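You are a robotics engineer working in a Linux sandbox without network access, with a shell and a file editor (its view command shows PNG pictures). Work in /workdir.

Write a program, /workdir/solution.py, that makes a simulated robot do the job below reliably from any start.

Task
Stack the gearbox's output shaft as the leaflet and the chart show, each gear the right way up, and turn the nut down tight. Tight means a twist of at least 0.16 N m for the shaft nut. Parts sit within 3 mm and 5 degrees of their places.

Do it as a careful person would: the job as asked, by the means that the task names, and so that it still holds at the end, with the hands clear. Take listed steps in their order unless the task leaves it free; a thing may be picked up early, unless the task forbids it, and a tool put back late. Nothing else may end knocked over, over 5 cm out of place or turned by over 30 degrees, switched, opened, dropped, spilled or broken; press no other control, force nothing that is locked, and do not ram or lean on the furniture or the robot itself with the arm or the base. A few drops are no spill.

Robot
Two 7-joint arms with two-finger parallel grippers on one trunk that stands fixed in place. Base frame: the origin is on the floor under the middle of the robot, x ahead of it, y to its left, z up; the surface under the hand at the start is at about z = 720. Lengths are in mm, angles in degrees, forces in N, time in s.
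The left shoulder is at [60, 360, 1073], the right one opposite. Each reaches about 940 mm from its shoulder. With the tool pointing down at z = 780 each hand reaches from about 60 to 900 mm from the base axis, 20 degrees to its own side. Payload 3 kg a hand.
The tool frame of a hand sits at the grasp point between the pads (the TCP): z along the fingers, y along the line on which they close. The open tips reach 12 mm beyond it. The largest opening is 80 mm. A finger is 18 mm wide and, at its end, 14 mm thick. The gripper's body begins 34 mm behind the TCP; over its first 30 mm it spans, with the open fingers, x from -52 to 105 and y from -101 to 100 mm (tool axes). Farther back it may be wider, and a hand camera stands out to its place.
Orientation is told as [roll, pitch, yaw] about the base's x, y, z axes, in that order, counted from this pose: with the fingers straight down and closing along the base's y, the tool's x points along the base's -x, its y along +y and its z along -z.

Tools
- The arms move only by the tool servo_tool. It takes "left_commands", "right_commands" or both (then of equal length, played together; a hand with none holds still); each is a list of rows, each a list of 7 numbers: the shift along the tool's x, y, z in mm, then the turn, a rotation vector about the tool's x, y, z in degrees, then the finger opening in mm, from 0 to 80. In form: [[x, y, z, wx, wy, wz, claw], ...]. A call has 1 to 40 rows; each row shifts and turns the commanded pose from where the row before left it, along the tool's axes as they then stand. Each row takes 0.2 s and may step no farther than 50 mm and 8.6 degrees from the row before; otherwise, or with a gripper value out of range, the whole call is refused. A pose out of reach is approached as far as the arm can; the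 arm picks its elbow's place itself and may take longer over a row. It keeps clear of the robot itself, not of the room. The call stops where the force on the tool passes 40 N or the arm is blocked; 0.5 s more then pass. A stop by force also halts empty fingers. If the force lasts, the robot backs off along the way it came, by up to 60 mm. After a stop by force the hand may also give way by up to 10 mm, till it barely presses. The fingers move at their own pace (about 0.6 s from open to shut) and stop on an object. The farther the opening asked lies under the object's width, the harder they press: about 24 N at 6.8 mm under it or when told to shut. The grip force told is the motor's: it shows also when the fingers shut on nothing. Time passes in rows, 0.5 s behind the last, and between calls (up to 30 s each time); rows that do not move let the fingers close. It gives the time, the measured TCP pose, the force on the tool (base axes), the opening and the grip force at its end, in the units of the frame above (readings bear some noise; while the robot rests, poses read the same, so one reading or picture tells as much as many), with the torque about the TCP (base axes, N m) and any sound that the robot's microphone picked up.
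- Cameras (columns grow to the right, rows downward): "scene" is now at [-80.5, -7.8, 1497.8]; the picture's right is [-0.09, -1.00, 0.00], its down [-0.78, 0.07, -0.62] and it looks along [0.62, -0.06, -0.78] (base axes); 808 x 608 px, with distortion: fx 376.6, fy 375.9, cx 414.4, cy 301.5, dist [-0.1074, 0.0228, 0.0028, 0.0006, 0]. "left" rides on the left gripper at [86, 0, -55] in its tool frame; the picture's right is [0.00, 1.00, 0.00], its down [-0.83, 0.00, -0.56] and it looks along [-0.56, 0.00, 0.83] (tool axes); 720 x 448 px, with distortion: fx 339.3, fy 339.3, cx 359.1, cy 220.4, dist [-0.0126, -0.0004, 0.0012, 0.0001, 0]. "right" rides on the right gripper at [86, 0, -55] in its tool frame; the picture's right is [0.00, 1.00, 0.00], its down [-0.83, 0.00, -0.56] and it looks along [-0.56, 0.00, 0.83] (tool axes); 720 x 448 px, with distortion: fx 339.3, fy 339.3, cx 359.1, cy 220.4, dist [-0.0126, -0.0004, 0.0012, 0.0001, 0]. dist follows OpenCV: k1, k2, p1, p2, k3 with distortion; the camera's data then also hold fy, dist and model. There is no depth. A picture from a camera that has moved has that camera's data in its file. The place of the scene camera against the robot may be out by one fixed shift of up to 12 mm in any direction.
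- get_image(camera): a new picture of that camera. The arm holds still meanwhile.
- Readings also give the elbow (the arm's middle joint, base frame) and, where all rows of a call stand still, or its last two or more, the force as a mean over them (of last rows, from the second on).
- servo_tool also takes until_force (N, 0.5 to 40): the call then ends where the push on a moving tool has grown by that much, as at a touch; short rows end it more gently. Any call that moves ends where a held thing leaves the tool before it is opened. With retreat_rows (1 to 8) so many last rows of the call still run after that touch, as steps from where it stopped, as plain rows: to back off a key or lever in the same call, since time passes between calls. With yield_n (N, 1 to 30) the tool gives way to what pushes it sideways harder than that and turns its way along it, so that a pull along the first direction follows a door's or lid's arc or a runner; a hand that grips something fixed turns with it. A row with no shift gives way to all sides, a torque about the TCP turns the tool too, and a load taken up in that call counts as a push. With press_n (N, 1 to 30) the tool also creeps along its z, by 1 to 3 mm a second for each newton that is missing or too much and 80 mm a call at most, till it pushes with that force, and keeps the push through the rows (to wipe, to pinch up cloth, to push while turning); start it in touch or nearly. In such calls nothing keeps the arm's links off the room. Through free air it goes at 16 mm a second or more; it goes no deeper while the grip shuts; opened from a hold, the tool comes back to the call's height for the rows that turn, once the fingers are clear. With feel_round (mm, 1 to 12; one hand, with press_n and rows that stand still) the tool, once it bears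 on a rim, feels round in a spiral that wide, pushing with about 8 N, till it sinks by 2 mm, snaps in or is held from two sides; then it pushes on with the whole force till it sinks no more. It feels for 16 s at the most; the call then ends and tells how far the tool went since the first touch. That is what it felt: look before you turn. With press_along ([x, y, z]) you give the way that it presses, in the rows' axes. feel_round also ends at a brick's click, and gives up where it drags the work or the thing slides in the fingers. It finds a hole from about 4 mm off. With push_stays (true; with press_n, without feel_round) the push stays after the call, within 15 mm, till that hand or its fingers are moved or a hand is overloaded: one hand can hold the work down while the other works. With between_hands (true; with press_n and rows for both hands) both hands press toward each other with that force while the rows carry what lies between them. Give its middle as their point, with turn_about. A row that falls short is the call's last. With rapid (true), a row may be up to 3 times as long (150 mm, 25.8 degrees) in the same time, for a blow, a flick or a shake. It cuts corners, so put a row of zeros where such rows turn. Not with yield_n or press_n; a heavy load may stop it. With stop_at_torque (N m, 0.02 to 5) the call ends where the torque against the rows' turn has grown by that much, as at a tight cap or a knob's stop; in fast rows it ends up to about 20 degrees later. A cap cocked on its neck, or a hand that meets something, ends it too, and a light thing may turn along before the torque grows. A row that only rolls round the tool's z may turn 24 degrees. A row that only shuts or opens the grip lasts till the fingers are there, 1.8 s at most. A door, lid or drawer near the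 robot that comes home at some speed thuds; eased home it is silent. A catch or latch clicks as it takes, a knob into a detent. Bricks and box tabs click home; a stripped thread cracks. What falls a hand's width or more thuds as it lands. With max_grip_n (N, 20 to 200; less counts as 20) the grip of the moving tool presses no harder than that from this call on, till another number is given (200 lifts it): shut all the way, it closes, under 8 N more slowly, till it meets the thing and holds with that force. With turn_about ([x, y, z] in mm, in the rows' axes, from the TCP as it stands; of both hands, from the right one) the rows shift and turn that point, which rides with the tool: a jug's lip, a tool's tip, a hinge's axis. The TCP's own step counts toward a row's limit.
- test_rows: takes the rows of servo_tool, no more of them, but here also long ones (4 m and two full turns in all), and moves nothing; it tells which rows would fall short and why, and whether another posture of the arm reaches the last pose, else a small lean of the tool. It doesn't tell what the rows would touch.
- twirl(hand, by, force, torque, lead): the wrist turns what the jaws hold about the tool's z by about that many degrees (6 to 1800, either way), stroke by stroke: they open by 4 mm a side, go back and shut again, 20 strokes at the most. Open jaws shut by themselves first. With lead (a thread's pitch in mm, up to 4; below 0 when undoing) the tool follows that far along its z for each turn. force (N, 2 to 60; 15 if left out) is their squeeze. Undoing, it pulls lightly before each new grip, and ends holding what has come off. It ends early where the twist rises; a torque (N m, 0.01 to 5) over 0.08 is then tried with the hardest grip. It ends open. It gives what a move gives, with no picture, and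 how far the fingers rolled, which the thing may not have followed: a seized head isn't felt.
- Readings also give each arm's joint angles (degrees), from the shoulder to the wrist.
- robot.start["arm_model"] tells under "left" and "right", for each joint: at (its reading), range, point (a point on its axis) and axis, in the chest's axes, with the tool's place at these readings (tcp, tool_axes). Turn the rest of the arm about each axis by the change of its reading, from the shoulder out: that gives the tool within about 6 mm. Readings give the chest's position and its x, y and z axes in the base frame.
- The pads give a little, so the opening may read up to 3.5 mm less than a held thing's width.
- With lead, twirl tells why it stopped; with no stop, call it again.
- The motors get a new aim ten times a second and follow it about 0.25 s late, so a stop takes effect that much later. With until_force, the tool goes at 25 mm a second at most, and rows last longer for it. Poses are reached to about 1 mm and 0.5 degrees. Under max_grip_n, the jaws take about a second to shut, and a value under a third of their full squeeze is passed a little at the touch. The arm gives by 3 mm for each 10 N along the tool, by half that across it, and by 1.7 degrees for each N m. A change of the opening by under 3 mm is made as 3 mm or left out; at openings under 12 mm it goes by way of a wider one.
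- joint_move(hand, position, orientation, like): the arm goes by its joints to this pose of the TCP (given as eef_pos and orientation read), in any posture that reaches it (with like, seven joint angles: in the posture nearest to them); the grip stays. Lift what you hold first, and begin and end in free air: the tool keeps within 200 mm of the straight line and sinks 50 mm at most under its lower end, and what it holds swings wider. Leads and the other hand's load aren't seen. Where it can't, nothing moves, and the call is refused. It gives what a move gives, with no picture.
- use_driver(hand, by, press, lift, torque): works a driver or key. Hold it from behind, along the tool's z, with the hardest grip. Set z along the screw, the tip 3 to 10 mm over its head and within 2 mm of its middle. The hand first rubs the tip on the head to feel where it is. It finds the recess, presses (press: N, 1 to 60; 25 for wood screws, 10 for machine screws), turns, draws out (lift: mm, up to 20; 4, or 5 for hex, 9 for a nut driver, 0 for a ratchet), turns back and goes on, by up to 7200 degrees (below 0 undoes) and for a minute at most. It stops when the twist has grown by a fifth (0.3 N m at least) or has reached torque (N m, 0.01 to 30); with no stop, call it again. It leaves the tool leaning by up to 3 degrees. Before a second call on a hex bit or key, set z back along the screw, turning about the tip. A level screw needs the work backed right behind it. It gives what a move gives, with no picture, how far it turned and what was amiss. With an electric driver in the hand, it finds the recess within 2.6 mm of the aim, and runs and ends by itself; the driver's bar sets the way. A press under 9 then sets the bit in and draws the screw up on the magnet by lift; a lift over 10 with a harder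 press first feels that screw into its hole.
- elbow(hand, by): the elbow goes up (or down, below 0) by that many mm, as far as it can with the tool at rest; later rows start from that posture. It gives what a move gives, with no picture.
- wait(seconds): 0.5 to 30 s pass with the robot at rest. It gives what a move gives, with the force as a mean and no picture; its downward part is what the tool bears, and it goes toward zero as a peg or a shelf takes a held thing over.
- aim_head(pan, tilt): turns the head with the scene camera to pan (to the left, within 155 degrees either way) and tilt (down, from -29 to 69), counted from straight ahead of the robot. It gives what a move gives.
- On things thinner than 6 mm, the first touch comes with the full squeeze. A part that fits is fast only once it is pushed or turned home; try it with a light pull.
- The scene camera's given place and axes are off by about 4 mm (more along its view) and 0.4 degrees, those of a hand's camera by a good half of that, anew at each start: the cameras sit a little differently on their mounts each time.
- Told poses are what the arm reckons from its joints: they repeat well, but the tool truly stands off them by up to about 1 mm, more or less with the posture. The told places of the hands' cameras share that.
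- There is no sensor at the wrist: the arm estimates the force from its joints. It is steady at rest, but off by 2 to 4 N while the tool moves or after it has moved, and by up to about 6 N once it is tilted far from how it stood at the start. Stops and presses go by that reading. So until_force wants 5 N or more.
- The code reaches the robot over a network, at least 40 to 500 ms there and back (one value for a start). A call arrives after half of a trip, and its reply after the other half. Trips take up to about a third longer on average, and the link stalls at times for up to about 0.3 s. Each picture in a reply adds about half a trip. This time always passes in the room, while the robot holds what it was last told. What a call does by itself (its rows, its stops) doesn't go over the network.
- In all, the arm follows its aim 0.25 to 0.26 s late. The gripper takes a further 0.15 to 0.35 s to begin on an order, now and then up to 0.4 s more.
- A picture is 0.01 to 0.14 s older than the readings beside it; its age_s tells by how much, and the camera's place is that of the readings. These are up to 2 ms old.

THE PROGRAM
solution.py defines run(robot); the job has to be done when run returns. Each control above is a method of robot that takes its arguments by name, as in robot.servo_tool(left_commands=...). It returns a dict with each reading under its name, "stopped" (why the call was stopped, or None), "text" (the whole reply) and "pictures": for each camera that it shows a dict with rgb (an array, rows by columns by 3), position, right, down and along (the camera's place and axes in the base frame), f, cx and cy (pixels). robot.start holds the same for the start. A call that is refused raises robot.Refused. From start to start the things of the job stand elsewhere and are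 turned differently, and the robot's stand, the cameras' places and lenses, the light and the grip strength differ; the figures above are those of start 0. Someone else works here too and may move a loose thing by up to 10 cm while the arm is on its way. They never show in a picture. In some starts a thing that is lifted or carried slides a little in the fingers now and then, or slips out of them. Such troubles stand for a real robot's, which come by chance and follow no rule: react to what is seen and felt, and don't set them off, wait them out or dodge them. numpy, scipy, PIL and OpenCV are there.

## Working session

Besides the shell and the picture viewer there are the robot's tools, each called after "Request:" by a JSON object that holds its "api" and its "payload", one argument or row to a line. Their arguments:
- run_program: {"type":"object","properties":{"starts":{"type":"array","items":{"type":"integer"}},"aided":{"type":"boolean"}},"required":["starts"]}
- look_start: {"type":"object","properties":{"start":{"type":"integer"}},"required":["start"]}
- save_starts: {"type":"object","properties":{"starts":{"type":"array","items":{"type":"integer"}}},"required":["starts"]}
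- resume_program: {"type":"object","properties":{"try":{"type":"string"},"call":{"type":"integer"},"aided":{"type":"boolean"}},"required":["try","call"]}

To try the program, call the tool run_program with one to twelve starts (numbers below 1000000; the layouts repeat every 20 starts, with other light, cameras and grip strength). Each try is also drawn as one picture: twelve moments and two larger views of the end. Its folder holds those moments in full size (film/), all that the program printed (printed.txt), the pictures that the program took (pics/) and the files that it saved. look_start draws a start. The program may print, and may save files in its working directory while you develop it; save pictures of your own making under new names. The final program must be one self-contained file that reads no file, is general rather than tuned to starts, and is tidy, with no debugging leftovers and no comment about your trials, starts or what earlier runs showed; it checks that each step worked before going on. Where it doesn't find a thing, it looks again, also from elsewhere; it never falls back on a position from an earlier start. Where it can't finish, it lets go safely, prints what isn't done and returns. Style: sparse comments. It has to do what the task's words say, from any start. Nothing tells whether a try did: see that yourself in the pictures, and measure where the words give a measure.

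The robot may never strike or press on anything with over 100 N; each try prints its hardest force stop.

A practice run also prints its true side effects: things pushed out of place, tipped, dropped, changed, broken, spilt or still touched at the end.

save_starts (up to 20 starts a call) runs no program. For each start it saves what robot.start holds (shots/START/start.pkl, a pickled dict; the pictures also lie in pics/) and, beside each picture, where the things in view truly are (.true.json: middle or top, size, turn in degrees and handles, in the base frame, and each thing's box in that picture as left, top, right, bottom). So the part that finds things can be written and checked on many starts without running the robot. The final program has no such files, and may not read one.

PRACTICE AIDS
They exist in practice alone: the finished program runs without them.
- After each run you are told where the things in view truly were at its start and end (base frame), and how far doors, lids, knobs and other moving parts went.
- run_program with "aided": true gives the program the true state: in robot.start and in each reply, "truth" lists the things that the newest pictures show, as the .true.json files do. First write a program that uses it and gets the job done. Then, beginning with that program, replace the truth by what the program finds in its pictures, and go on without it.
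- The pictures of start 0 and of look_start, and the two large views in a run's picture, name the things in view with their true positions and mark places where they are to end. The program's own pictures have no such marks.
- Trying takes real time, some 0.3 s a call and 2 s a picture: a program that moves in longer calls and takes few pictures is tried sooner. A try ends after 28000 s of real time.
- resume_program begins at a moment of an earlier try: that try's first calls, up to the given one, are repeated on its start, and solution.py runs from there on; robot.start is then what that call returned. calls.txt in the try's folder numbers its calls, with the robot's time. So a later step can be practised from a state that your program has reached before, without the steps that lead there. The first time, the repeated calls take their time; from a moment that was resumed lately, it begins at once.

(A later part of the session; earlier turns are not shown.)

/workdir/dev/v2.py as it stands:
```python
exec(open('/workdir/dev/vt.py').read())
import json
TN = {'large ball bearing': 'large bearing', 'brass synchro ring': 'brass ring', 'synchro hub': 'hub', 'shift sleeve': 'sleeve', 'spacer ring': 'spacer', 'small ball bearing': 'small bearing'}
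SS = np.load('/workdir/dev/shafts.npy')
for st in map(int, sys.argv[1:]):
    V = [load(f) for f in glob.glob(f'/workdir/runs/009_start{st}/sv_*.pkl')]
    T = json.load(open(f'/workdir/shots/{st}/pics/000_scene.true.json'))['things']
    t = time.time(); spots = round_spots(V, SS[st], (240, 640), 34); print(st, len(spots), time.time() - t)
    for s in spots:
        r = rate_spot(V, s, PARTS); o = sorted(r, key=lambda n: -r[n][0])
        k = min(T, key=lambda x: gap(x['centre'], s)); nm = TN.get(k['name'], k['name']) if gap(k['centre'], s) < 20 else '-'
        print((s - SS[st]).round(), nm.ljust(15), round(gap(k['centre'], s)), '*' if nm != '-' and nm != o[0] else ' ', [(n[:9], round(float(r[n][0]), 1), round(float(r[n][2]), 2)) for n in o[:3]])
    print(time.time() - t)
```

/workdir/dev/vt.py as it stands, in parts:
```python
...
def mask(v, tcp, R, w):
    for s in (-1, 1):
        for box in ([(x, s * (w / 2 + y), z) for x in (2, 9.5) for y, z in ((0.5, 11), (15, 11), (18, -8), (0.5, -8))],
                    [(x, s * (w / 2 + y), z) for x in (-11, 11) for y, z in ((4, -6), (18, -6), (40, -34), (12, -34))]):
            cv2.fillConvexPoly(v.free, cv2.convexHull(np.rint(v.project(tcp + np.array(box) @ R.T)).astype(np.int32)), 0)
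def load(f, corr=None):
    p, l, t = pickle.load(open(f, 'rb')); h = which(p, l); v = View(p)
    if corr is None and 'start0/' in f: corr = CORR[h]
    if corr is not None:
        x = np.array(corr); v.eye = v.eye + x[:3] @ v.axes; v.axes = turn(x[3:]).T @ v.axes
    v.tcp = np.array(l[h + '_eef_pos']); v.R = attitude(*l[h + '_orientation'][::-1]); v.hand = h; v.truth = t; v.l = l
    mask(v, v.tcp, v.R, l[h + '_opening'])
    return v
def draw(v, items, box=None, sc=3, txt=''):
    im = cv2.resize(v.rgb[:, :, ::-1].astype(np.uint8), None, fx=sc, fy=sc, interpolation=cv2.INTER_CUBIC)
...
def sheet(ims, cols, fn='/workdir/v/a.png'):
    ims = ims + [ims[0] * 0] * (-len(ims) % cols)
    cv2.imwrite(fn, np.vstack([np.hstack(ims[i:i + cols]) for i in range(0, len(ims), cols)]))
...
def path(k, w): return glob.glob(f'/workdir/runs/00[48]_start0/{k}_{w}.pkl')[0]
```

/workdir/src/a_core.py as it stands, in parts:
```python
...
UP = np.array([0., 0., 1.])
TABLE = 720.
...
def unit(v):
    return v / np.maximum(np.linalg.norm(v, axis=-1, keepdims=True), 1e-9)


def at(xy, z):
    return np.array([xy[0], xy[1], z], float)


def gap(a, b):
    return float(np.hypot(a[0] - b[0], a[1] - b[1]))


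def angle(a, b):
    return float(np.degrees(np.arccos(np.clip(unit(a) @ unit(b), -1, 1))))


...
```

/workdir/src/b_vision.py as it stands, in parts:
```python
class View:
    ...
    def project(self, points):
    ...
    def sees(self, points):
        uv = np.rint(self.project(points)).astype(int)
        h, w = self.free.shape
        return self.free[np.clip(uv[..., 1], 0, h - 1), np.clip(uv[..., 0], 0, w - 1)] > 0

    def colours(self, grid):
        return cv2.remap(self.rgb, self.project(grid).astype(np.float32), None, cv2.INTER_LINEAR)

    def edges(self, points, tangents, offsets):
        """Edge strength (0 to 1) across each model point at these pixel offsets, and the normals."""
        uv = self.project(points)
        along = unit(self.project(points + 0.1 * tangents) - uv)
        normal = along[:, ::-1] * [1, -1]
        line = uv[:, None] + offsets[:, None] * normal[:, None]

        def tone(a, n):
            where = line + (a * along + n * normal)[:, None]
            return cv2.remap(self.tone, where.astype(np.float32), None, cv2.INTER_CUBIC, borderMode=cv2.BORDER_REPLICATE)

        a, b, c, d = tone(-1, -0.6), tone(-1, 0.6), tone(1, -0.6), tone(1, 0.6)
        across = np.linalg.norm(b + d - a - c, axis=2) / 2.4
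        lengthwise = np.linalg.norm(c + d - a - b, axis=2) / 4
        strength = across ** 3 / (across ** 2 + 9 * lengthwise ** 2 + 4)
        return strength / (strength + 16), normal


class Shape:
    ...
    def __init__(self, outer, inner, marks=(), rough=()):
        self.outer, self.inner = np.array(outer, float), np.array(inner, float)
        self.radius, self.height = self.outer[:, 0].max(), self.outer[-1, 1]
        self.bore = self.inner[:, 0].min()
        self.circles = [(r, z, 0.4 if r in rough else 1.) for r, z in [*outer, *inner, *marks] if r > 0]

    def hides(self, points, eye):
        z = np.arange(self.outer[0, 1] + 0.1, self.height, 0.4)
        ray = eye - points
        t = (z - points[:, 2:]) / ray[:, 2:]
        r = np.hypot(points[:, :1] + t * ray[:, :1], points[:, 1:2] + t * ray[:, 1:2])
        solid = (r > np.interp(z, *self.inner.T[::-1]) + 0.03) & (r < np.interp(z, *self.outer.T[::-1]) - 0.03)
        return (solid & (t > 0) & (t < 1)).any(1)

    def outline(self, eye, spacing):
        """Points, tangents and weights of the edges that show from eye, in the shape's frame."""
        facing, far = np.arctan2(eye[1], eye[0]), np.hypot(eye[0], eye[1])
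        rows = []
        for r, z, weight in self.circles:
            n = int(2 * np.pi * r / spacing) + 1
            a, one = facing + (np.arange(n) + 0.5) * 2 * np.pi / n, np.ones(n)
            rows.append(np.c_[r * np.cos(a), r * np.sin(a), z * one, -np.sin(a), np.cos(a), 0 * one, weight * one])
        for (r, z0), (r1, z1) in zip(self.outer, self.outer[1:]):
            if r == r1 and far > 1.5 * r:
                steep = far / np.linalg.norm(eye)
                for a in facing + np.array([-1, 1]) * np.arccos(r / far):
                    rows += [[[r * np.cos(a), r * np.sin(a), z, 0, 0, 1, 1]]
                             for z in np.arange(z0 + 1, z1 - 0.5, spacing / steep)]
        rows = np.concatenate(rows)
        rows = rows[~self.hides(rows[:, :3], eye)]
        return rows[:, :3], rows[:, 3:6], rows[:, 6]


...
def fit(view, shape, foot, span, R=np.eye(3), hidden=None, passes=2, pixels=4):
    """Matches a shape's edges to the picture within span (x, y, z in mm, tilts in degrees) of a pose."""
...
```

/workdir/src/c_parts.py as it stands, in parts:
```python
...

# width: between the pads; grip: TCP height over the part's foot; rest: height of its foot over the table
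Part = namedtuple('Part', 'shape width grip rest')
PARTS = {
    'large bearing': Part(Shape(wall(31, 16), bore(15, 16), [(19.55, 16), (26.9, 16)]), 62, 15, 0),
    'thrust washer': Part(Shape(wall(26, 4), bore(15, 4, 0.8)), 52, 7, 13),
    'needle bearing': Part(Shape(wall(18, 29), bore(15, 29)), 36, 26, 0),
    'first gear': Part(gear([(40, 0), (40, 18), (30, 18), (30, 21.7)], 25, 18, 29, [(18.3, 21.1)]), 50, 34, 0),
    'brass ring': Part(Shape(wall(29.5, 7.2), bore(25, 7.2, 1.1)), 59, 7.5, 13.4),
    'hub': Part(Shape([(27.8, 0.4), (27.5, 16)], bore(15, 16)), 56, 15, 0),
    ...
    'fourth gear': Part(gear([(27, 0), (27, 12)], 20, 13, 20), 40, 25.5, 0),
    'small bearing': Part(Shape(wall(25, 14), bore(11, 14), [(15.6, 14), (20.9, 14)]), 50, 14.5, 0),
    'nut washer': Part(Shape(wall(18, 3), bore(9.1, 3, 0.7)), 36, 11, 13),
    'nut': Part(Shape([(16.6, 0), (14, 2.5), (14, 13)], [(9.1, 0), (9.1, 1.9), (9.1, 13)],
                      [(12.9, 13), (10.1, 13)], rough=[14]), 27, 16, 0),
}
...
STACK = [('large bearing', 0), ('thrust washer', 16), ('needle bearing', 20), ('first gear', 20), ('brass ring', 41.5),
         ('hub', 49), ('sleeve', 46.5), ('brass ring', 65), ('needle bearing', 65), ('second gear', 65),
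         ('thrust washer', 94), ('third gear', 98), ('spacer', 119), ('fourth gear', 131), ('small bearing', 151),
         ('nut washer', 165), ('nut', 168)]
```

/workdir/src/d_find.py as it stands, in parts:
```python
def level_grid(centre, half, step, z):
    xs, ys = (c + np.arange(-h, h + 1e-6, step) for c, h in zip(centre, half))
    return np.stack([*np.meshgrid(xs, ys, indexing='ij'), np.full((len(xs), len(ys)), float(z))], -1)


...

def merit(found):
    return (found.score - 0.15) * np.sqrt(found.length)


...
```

View /workdir/v/a.png

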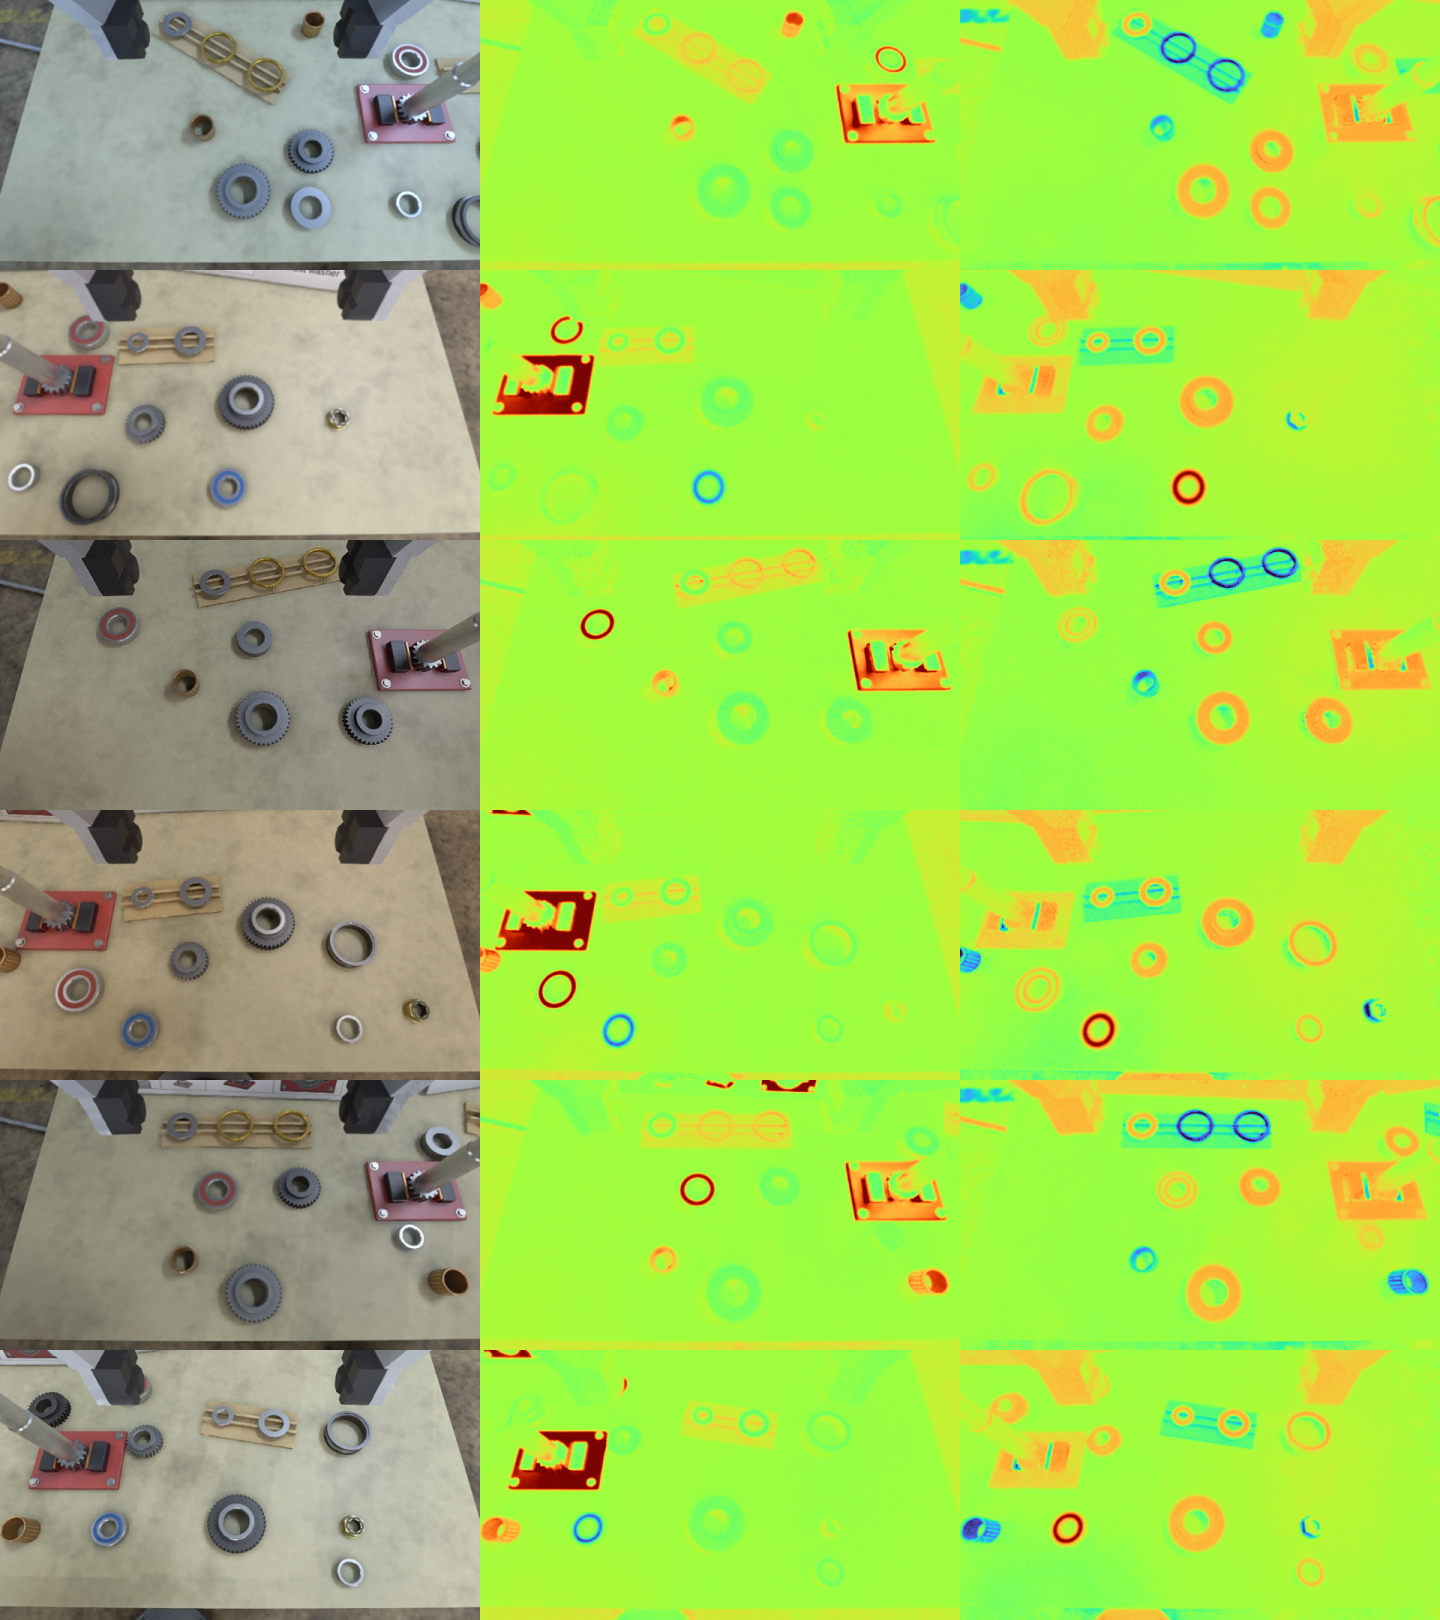

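```bash
cd /workdir; python3 - <<'EOF'
s=open('src/b_vision.py').read()
old=s[s.index("    def hides(self, points, eye):"):s.index("    def outline(self")]
new='''    def solid(self, r, z):
        inside = (r > np.interp(z, *self.inner.T[::-1]) + 0.03) & (r < np.interp(z, *self.outer.T[::-1]) - 0.03)
        return inside & (z < self.height)

    def trace(self, points, eye, step):
        """Heights through the shape from the top down, and for each ray its share and radius there."""
        z = np.arange(self.height - 0.1, self.outer[0, 1], -step)
        ray = eye - points
        t = (z - points[:, 2:]) / ray[:, 2:]
        return z, t, np.hypot(points[:, :1] + t * ray[:, :1], points[:, 1:2] + t * ray[:, 1:2])

    def hides(self, points, eye):
        z, t, r = self.trace(points, eye, 0.4)
        return (self.solid(r, z) & (t > 0) & (t < 1)).any(1)

    def render(self, points, eye):
        """For the rays through these points: whether they hit, whether on an upper face, and at what radius."""
        z, _, r = self.trace(points, eye, 1.)
        solid = self.solid(r, z)
        first = solid.argmax(1)
        r = r[np.arange(len(r)), first]
        return solid.any(1), ~self.solid(r, z[first] + 1.2), r

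'''
s=s.replace(old,new)
open('src/b_vision.py','w').write(s)
s=open('src/c_parts.py').read()
s=s.replace('''# width: between the pads; grip: TCP height over the part's foot; rest: height of its foot over the table
Part = namedtuple('Part', 'shape width grip rest')''','''# Log red/green and blue/green ratios, counted from the table's.
TINTS = {'table': (0, 0), 'board': (0.13, -0.17), 'steel': (-0.06, 0.2), 'brass': (0.17, -0.45),
         'copper': (0.34, -0.34), 'red': (0.5, 0.13), 'blue': (-0.28, 0.46)}

# width: between the pads; grip: TCP height over the part's foot; rest: height of its foot over the table
Part = namedtuple('Part', 'shape width grip rest metal seal', defaults=(0, 'steel', None))''')
s=s.replace("62, 15, 0)","62, 15, seal='red')").replace("36, 26, 0)","36, 26, metal='copper')").replace("59, 7.5, 13.4)","59, 7.5, 13.4, 'brass')").replace("50, 14.5, 0)","50, 14.5, seal='blue')").replace("27, 16, 0)","27, 17, metal='brass', seal='steel')").replace("[(12.9, 13), (10.1, 13)]","[(10.1, 13), (12.9, 13)]").replace("36, 11, 13","36, 8, 13")
import re
s=re.sub(r"(\d), 0\),\n    '",r"\1),\n    '",s)
open('src/c_parts.py','w').write(s)
s=open('src/b_vision.py').read()
s=s.replace("self.bore = self.inner[:, 0].min()","self.bore, self.marks = self.inner[:, 0].min(), marks")
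s=s.replace('''    def edges(self''','''    def tints(self, grid):
        """How far each grid point's colour belongs to each material."""
        ratio = np.log((cv2.GaussianBlur(self.colours(grid), (0, 0), 0.6) + 4) / (self.table + 4))
        tint = ratio[..., ::2] - ratio[..., 1:2]
        far = np.stack([((tint - t) ** 2).sum(-1) for t in TINTS.values()])
        like = np.exp((far.min(0) - far) / 0.012)
        return dict(zip(TINTS, (like / like.sum(0)).astype(np.float32)))

    def edges(self''')
open('src/b_vision.py','w').write(s)
s=open('src/d_find.py').read()
s=s[:s.index("def merit")]+'''def match_colours(view, part, spot):
    """Slides the part's expected colours over the picture: the area that agrees, its share, and the place."""
    step, level = 1.5, TABLE + 17
    grid = level_grid(spot, (72, 72), step, level)
    tints, seen = view.tints(grid), view.sees(grid)
    n = int((part.shape.radius + 8) / step)
    origin = at(spot, TABLE + part.rest)
    hit, upper, r = part.shape.render(grid[48 - n:49 + n, 48 - n:49 + n].reshape(-1, 3) - origin, view.eye - origin)
    paint = {part.metal: hit & (upper | (part.metal != 'steel'))}
    if part.seal:
        paint[part.seal] = hit & upper & (r > part.shape.marks[0][0]) & (r < part.shape.marks[1][0])
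        paint[part.metal] &= ~paint[part.seal]
    window = slice(48 - n - 14, 49 + n + 14)
    agree = sum(cv2.matchTemplate(((2 * tints[m] - 1) * seen)[window, window],
                                  mask.reshape(2 * n + 1, -1).astype(np.float32), cv2.TM_CCORR) for m, mask in paint.items())
    shift = np.array(np.unravel_index(agree.argmax(), agree.shape)) - 14
    return agree.max() * step ** 2, agree.max() / sum(m.sum() for m in paint.values()), spot + step * shift


def rate_spot(views, spot):
    """For each kind of part, how well it suits this spot and where its middle would be."""
    rim = at(spot, TABLE + 17) + 35 * np.array([[np.cos(a), np.sin(a), 0] for a in np.arange(12) * np.pi / 6])
    views = sorted(views, key=lambda v: np.linalg.norm(v.eye - rim.mean(0)) - 600 * v.sees(rim).mean())[:2]
    views = views[:1] + [v for v in views[1:] if v.sees(rim).mean() > 0.8]
    rated = {}
    for name, part in PARTS.items():
        marks = []
        for view in views:
            area, share, place = match_colours(view, part, spot)
            found = fit(view, part.shape, at(place, TABLE + part.rest), [3, 3], passes=1, pixels=2.5)
            marks.append((area, share, found.score, *found.foot[:2]))
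        rated[name] = np.mean(marks, 0)
    return rated
'''
open('src/d_find.py','w').write(s)
s=open('dev/vt.py').read()
s=s.replace("((4, -6), (18, -6), (40, -34), (12, -34))","((3, -6), (16, 6), (52, -38), (10, -38))")
s=s.replace("    return v\n","    g = level_grid(v.tcp[:2], (150, 250), 10, 720); v.table = np.median(v.colours(g)[v.sees(g)], 0)\n    return v\n")
open('dev/vt.py','w').write(s)
s=open('dev/v2.py').read()
s=s[:s.index("    for s in spots")].replace("34)","24)")+'''    out = []
    for s in spots:
        r = rate_spot(V, s)
        k = min(T, key=lambda x: gap(x['centre'], s)); nm = TN.get(k['name'], k['name']) if gap(k['centre'], s) < 25 else '-'
        out.append((s - SS[st], nm, np.array(k['centre'][:2]), r))
    pickle.dump(out, open(f'/workdir/v/r{st}.pkl', 'wb'))
    print(time.time() - t, [i for i, o in enumerate(out) if o[1] != '-'])
'''
open('dev/v2.py','w').write(s)
EOF
cat src/c_parts.py | sed -n 20,42p; export OMP_NUM_THREADS=1; (python3 dev/v2.py 1 3 5 7 10 &  python3 dev/v2.py 12 13 17 18 19; wait); python3 - <<'EOF'
import pickle,numpy as np
for s,nm,c,r in pickle.load(open('/workdir/v/r13.pkl','rb')):
    o=sorted(r,key=lambda n:-r[n][0]); print(s.round(),nm.ljust(15),[(n[:8],*r[n][:3].round(2).tolist()) for n in o[:3]])
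EOF
```

```text
# width: between the pads; grip: TCP height over the part's foot; rest: height of its foot over the table
Part = namedtuple('Part', 'shape width grip rest metal seal', defaults=(0, 'steel', None))
PARTS = {
    'large bearing': Part(Shape(wall(31, 16), bore(15, 16), [(19.55, 16), (26.9, 16)]), 62, 15, seal='red'),
    'thrust washer': Part(Shape(wall(26, 4), bore(15, 4, 0.8)), 52, 7, 13),
    'needle bearing': Part(Shape(wall(18, 29), bore(15, 29)), 36, 26, metal='copper'),
    'first gear': Part(gear([(40, 0), (40, 18), (30, 18), (30, 21.7)], 25, 18, 29, [(18.3, 21.1)]), 50, 34),
    'brass ring': Part(Shape(wall(29.5, 7.2), bore(25, 7.2, 1.1)), 59, 7.5, 13.4, 'brass'),
    'hub': Part(Shape([(27.8, 0.4), (27.5, 16)], bore(15, 16)), 56, 15),
    'sleeve': Part(Shape([(35, 0), (35, 6), (33, 6), (33, 14), (35, 14), (35, 20)],
                         [(29.3, 2), (28.3, 3), (28.3, 17), (29.3, 18), (31.5, 18), (31.5, 20)]), 70, 15),
    'second gear': Part(gear([(25, 0), (25, 8), (30, 8), (30, 11), (36, 11), (36, 22.2)], 25, 18, 29), 50, 35),
    'third gear': Part(gear([(32, 0), (32, 13)], 22, 13, 21), 44, 26.5),
    'spacer': Part(Shape(wall(18, 12), bore(13, 12)), 36, 14.5),
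    'fourth gear': Part(gear([(27, 0), (27, 12)], 20, 13, 20), 40, 25.5),
    'small bearing': Part(Shape(wall(25, 14), bore(11, 14), [(15.6, 14), (20.9, 14)]), 50, 14.5, seal='blue'),
    'nut washer': Part(Shape(wall(18, 3), bore(9.1, 3, 0.7)), 36, 8, 13),
    'nut': Part(Shape([(16.6, 0), (14, 2.5), (14, 13)], [(9.1, 0), (9.1, 1.9), (9.1, 13)],
                      [(10.1, 13), (12.9, 13)], rough=[14]), 27, 17, metal='brass', seal='steel'),
}
SHAFT = Shape([(15, 0), (15, 95), (13, 97.1), (13, 148.9), (11, 151), (11, 163), (9, 164.9), (9, 183.4), (7.8, 185.4)],
              [(0, 0), (0, 185.4)])
12 24 0.41451597213745117
6.889549732208252 [0, 1, 2, 3, 4, 5, 6, 7, 8, 9, 10, 11, 12, 14, 15, 16]
13 24 0.3451244831085205
7.219545125961304 [0, 1, 2, 3, 4, 5, 6, 7, 8, 9, 10, 11, 12, 14, 15, 16]
17 24 0.36419248580932617
7.496594667434692 [0, 1, 2, 3, 4, 5, 6, 7, 8, 9, 10, 11, 13, 14, 15, 17]
18 24 0.37475013732910156
7.291152000427246 [0, 1, 2, 3, 4, 5, 6, 7, 8, 9, 10, 11, 12, 14, 15, 16]
19 24 0.37477874755859375
7.1011717319488525 [0, 1, 2, 3, 4, 5, 6, 7, 8, 9, 10, 11, 12, 13, 14, 16]
1 24 0.4393796920776367
7.00233268737793 [0, 1, 2, 3, 4, 5, 6, 7, 8, 9, 10, 11, 13, 14, 15, 16]
3 24 0.3583710193634033
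7.0891876220703125 [0, 1, 2, 3, 4, 5, 6, 7, 8, 9, 10, 11, 13, 14, 15, 16]
5 24 0.3677358627319336
7.174886703491211 [0, 1, 2, 3, 4, 5, 6, 7, 8, 9, 10, 11, 12, 13, 15, 18]
7 24 0.38694262504577637
7.41200590133667 [0, 1, 2, 3, 4, 5, 6, 7, 8, 9, 10, 11, 12, 13, 14, 16]
10 24 0.3853003978729248
7.304229497909546 [0, 1, 2, 3, 4, 5, 6, 7, 8, 9, 10, 11, 13, 14, 15, 16]
[ 88. -12.] large bearing   [('large be', 656.21, 0.29, 0.38), ('spacer', 117.49, 0.26, 0.39), ('nut wash', -55.72, -0.08, 0.36)]
[-156. -252.] small bearing   [('small be', 1142.68, 0.75, 0.52), ('nut wash', 75.91, 0.1, 0.46), ('spacer', 23.49, 0.05, 0.33)]
[ -30. -286.] first gear      [('first ge', 3307.97, 0.88, 0.47), ('second g', 2758.38, 0.93, 0.47), ('third ge', 1536.85, 0.62, 0.31)]
[ -66. -126.] fourth gear     [('fourth g', 1434.94, 0.9, 0.31), ('hub', 1376.43, 0.83, 0.31), ('thrust w', 1265.24, 0.92, 0.25)]
[-63. 168.] third gear      [('third ge', 2297.67, 0.92, 0.35), ('hub', 1626.44, 0.97, 0.23), ('fourth g', 1542.35, 0.96, 0.29)]
[-164.  -48.] sleeve          [('sleeve', 803.95, 0.54, 0.42), ('spacer', -124.03, -0.28, 0.11), ('nut wash', -228.82, -0.32, 0.11)]
[-148.  170.] hub             [('hub', 1420.26, 0.85, 0.46), ('fourth g', 1349.35, 0.83, 0.22), ('thrust w', 1291.59, 0.94, 0.41)]
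[-120.  268.] second gear     [('second g', 2715.81, 0.91, 0.33), ('first ge', 2162.97, 0.56, 0.32), ('third ge', 1687.28, 0.67, 0.26)]
[  69. -186.] thrust washer   [('thrust w', 1050.01, 0.76, 0.46), ('hub', 851.59, 0.5, 0.36), ('fourth g', 642.42, 0.42, 0.25)]
[-146.   29.] spacer          [('spacer', 280.5, 0.63, 0.41), ('nut wash', 189.53, 0.26, 0.31), ('nut', -371.99, -0.65, 0.29)]
[ 62. 228.] brass ring      [('brass ri', 834.53, 0.78, 0.37), ('nut', -319.21, -0.43, 0.16), ('spacer', -438.22, -0.97, 0.07)]
[  66. -100.] nut washer      [('nut wash', 404.1, 0.55, 0.32), ('spacer', 252.39, 0.56, 0.24), ('nut', -399.97, -0.53, 0.21)]
[-28. 329.] needle bearing  [('spacer', -410.58, -0.92, 0.05), ('needle b', -441.19, -0.46, 0.48), ('nut', -595.71, -0.96, 0.07)]
[ -64. -415.] -               [('spacer', -343.34, -0.78, 0.11), ('nut', -488.79, -0.82, 0.21), ('nut wash', -569.72, -0.78, 0.11)]
[122. 304.] brass ring      [('brass ri', 867.02, 0.74, 0.42), ('nut', -287.0, -0.36, 0.18), ('spacer', -444.55, -0.96, 0.09)]
[162. 386.] thrust washer   [('thrust w', 845.93, 0.61, 0.42), ('hub', 568.4, 0.33, 0.3), ('fourth g', 283.99, 0.19, 0.21)]
[168. 142.] needle bearing  [('needle b', -34.65, -0.02, 0.57), ('spacer', -433.93, -0.95, 0.09), ('nut', -588.4, -0.72, 0.15)]
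[ 3. 48.] -               [('nut wash', 269.27, 0.36, 0.1), ('fourth g', 214.64, 0.14, 0.07), ('thrust w', 204.38, 0.15, 0.1)]
[ -4. -28.] -               [('nut wash', 449.22, 0.61, 0.11), ('fourth g', 399.48, 0.26, 0.06), ('thrust w', 340.73, 0.25, 0.16)]
[240. 436.] -               [('first ge', 2277.24, 0.66, 0.1), ('second g', 1821.79, 0.67, 0.1), ('third ge', 1501.76, 0.65, 0.09)]
[240. 182.] -               [('first ge', 1132.09, 0.33, 0.07), ('second g', 852.52, 0.31, 0.12), ('sleeve', 578.66, 0.37, 0.11)]
[240. 216.] -               [('first ge', 1854.74, 0.54, 0.11), ('second g', 1533.65, 0.56, 0.14), ('third ge', 1255.74, 0.54, 0.1)]
[ 51. 640.] -               [('spacer', 11.05, 0.04, 0.11), ('nut wash', 9.32, 0.03, 0.09), ('thrust w', -115.59, -0.08, 0.11)]
[ 62. 288.] -               [('spacer', -423.49, -0.93, 0.07), ('nut', -454.07, -0.61, 0.11), ('brass ri', -503.79, -0.47, 0.17)]
```

```bash
cd /workdir; python3 - <<'EOF'
s=open('src/d_find.py').read()
s=s.replace("""    n = int((part.shape.radius + 8) / step)""","""    tints['brass'] += tints['copper'] + (0.3 if part.rest else 0.8) * tints['board']
    n = int((part.shape.radius + 8) / step)""")
open('src/d_find.py','w').write(s)
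s=open('src/c_parts.py').read()
s=s.replace("metal='copper'","metal='brass'")
open('src/c_parts.py','w').write(s)
EOF
export OMP_NUM_THREADS=1; (python3 dev/v2.py 1 3 5 7 10 &  python3 dev/v2.py 12 13 17 18 19; wait) >/dev/null; cat > dev/v4.py <<'EOF'
exec(open('/workdir/dev/vt.py').read())
def merit(m): return np.sqrt(max(m[0] + 300, 0)) * max(m[2] - 0.14, 0)
for st in (1,3,5,7,10,12,13,17,18,19):
    D = pickle.load(open(f'/workdir/v/r{st}.pkl','rb')); N = [n for n, _ in STACK]
    M = np.array([[merit(d[3][n]) for d in D] for n in N]); I, J = linear_sum_assignment(-M)
    print(st, 'err', max(gap(D[j][3][N[i]][3:], D[j][2]) for i, j in zip(I, J) if N[i] != 'nut').__round__(1), 'min', M[I, J].min().round(1), 'junk', max(M[:, j].max() for j in range(len(D)) if j not in J).round(1))
    for i, j in zip(I, J):
        r = D[j][3]; o = sorted(r, key=lambda n: -merit(r[n]))
        if D[j][1] != N[i] or o[0] != N[i]: print('   ', D[j][0].round(), D[j][1], '->', N[i], r[N[i]][:3], [(n[:8], round(float(merit(r[n])), 1)) for n in o[:2]])
EOF
python3 dev/v4.py
```

```text
1 err 3.9 min 3.5 junk 3.3
    [-136. -516.] - -> nut [-139.8    -0.24    0.42] [('nut', 3.5), ('large be', 0.0)]
3 err 1.8 min 1.7 junk 1.5
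    [ -98. -120.] fourth gear -> fourth gear [1449.62    0.89    0.31] [('hub', 7.2), ('fourth g', 7.1)]
    [  -6. -186.] - -> nut [-214.38   -0.33    0.32] [('nut', 1.7), ('large be', 0.0)]
5 err 5.9 min 2.7 junk 5.9
    [-105. -409.] - -> nut [-202.7    -0.39    0.41] [('nut', 2.7), ('large be', 0.0)]
7 err 4.5 min 4.1 junk 1.2
    [ -18. -444.] - -> nut [-129.9    -0.2     0.46] [('nut', 4.1), ('large be', 0.0)]
10 err 3.0 min 3.6 junk 1.5
    [  50. -439.] - -> nut [-123.59   -0.17    0.41] [('nut', 3.6), ('large be', 0.0)]
12 err 4.0 min 1.9 junk 2.5
    [-104. -280.] - -> nut [-215.67   -0.4     0.35] [('nut', 1.9), ('large be', 0.0)]
13 err 3.5 min 1.8 junk 0.8
    [ -64. -415.] - -> nut [-229.04   -0.39    0.35] [('nut', 1.8), ('large be', 0.0)]
17 err 3.8 min 1.9 junk 6.4
    [ -63. -436.] - -> nut [-222.75   -0.38    0.36] [('nut', 1.9), ('large be', 0.0)]
18 err 1.9 min 2.4 junk 1.0
    [-171. -414.] - -> nut [-218.09   -0.42    0.4 ] [('nut', 2.4), ('large be', 0.0)]
19 err 4.2 min 2.7 junk 7.6
    [-102. -426.] - -> nut [-202.83   -0.38    0.42] [('nut', 2.7), ('large be', 0.0)]
```

```bash
cd /workdir; python3 - <<'EOF'
s=open('src/d_find.py').read()
s=s.replace("""        paint[part.metal] &= ~paint[part.seal]
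""","""        paint[part.metal] &= ~paint[part.seal]
    elif part is PARTS['nut']:
        paint[part.metal] &= r > 13.5
""")
s=s.replace("""            marks.append((area, share, found.score, *found.foot[:2]))
        rated[name] = np.mean(marks, 0)
    return rated
""","""            marks.append((np.sqrt(max(area + 300, 0)) * max(found.score - 0.14, 0), *found.foot[:2]))
        merit, *place = np.mean(marks, 0)
        rated[name] = merit, np.array(place)
    return rated


def rib_yaw(view, spot):
    \"\"\"The hand's yaw that closes across the ribs of the board under this spot, or None with no board.\"\"\"
    grid = level_grid(spot, (45, 45), 1, TABLE + 8)
    board = view.tints(grid)['board'] * cv2.erode(view.sees(grid).astype(np.uint8), np.ones((5, 5)))
    if board.sum() < 900:
        return None
    grey = cv2.GaussianBlur(view.colours(grid).mean(2), (0, 0), 0.8)
    slope = cv2.Sobel(grey, -1, 0, 1) + 1j * cv2.Sobel(grey, -1, 1, 0)
    weight = board * abs(slope) ** 2 / (abs(slope) ** 2 + 900)
    votes = np.bincount((np.rint(np.angle(slope, deg=True)) % 180).astype(int).ravel(), weight.ravel(), 180)
    return float(gaussian_filter1d(votes, 3, mode='wrap').argmax())


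def flat_yaw(view, foot):
    \"\"\"A yaw of the hand that closes on the nut's flats.\"\"\"
    def score(yaw):
        a = np.radians(yaw + 30 + 60 * np.repeat(np.arange(6), 8))
        out, along = np.c_[np.cos(a), np.sin(a), 0 * a], np.c_[-np.sin(a), np.cos(a), 0 * a]
        rim = foot + 13.4 * out + np.tile([-7, -6, -5, -4, 4, 5, 6, 7], 6)[:, None] * along
        front = out @ unit(view.eye - foot) > -0.1
        points, tangents = np.r_[rim + 12.6 * UP, rim[front] + 2.5 * UP], np.r_[along, along[front]]
        return view.edges(points, tangents, np.array([-0.5, 0, 0.5]))[0].mean()
    return float(gaussian_filter1d([score(yaw) for yaw in range(60)], 2, mode='wrap').argmax())


def stand_foot(views, centre):
    \"\"\"For each y, the x at which the leaflet's or the chart's stand begins.\"\"\"
    grid = level_grid(centre + [250, 0], (150, 700), 4, TABLE)
    seen = np.array([v.sees(grid) for v in views])
    tints = [v.tints(grid) for v in views]
    paper = (np.array([1 - t['table'] - t['board'] - t['brass'] for t in tints]) * seen).sum(0) > 0.55 * seen.sum(0) - 0.01
    paper = cv2.morphologyEx(paper.astype(np.uint8), cv2.MORPH_CLOSE, np.ones((2, 2)))
    paper = cv2.morphologyEx(paper, cv2.MORPH_OPEN, np.ones((4, 25)))
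    paper = cv2.dilate(paper, np.ones((1, 41)))
    paper[-1] = 1
    return grid[0, :, 1], grid[paper.argmax(0), 0, 0] - 6
""")
open('src/d_find.py','w').write(s)
s=open('src/c_parts.py').read()
s=s.replace(", seal='steel')",")")
open('src/c_parts.py','w').write(s)
EOF
cat > dev/v5.py <<'EOF'
exec(open('/workdir/dev/vt.py').read())
import json
SS = np.load('/workdir/dev/shafts.npy'); ims = []
for st in (1,3,5,7,10,12,13,17,18,19):
    V = [load(f) for f in glob.glob(f'/workdir/runs/009_start{st}/sv_*.pkl')]
    T = json.load(open(f'/workdir/shots/{st}/pics/000_scene.true.json'))['things']
    D = pickle.load(open(f'/workdir/v/r{st}.pkl','rb'))
    nut = max([d for d in D if d[1] == '-'], key=lambda d: d[3]['nut'][2])[0] + SS[st]
    r = rate_spot(V, nut)
    e = []
    for t in T:
        v = min(V, key=lambda v: np.linalg.norm(v.eye - t['centre']) - 600 * v.sees(level_grid(t['centre'][:2], (40, 40), 10, 730)).mean()); y = rib_yaw(v, np.array(t['centre'][:2]))
        if y is not None or t['foot_top_z'][0] > 730: e.append((t['name'][:5], None if y is None else (y - t['yaw']) % 180 - 90))
    ys, xs = stand_foot(V, SS[st])
    print(st, round(r['nut'][0], 1), e, (xs - SS[st][0])[50:-50:25])
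    v = V[[i for i, f in enumerate(glob.glob(f'/workdir/runs/009_start{st}/sv_*.pkl')) if ('left_270' if st % 2 else 'right_270') in f][0]]
    im = v.rgb[:, :, ::-1].astype(np.uint8).copy(); im[v.free == 0] //= 2
    for u in v.project(np.c_[xs, ys, 720 + 0 * xs]): cv2.circle(im, (int(u[0]), int(u[1])), 1, (0, 0, 255))
    ims.append(im[::-1, ::-1][:160])
sheet(ims, 2)
for w in ('pre', 'shut'):
    v = load(path('nut', w)); f = fit(v, PARTS['nut'].shape, [441, -295, 720], [5, 5]); print(f.foot, flat_yaw(v, f.foot))
EOF
python3 dev/v5.py
```

```text
1 5.6 [('thrus', 0.0), ('needl', -46.0), ('brass', 0.0), ('brass', 0.0), ('needl', 63.0), ('thrus', 0.0), ('nut w', -1.0)] [250. 242. 234. 230. 230. 230. 214. 214. 214. 218. 222.]
3 3.8 [('thrus', 0.0), ('brass', 0.0), ('brass', 2.0), ('needl', 56.0), ('thrus', 0.0), ('nut w', -1.0)] [214. 214. 210. 210. 210. 210. 218. 218. 218. 222. 226.]
5 5.4 [('thrus', 0.0), ('needl', -6.0), ('brass', 1.0), ('brass', 0.0), ('needl', 69.0), ('thrus', 0.0), ('nut w', 0.0)] [282. 266. 250. 238. 238. 222. 210. 210. 214. 230. 242.]
7 6.6 [('thrus', 0.0), ('needl', -36.0), ('brass', -1.0), ('brass', 0.0), ('needl', 61.0), ('thrus', 1.0), ('nut w', 0.0)] [262. 262. 262. 262. 266. 258. 258. 258. 258. 258. 258.]
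10 5.7 [('thrus', 4.0), ('brass', 2.0), ('brass', 2.0), ('needl', -43.0), ('thrus', 1.0), ('nut w', -1.0)] [250. 246. 238. 230. 230. 230. 238. 234. 234. 234. 234.]
12 4.0 [('thrus', 3.0), ('needl', 61.0), ('brass', -1.0), ('brass', 0.0), ('needl', -19.0), ('thrus', 0.0), ('nut w', 2.0)] [242. 226. 210. 198. 198. 198. 234. 234. 238. 238. 242.]
13 4.1 [('thrus', 0.0), ('needl', 2.0), ('brass', 1.0), ('brass', 1.0), ('needl', -44.0), ('thrus', 0.0), ('nut w', 0.0)] [198. 198. 198. 214. 230. 242. 238. 238. 238. 238. 242.]
17 4.2 [('thrus', -1.0), ('needl', -52.0), ('brass', 1.0), ('brass', 0.0), ('needl', 52.0), ('thrus', 2.0), ('nut w', 0.0)] [266. 246. 230. 218. 218. 218. 190. 190. 194. 198. 202.]
18 5.0 [('thrus', 1.0), ('needl', 29.0), ('brass', 0.0), ('brass', 1.0), ('needl', 26.0), ('thrus', 1.0), ('nut w', 0.0)] [346. 230. 218. 218. 218. 238. 258. 250. 246. 246. 246.]
19 5.4 [('thrus', 1.0), ('needl', -23.0), ('brass', 1.0), ('brass', 1.0), ('needl', 20.0), ('thrus', 2.0), ('nut w', 3.0)] [278. 266. 254. 242. 242. 206. 206. 206. 210. 210. 214.]
[ 440.95 -294.15  720.  ] 53.0
[ 441.79 -297.55  720.  ] 55.0
```

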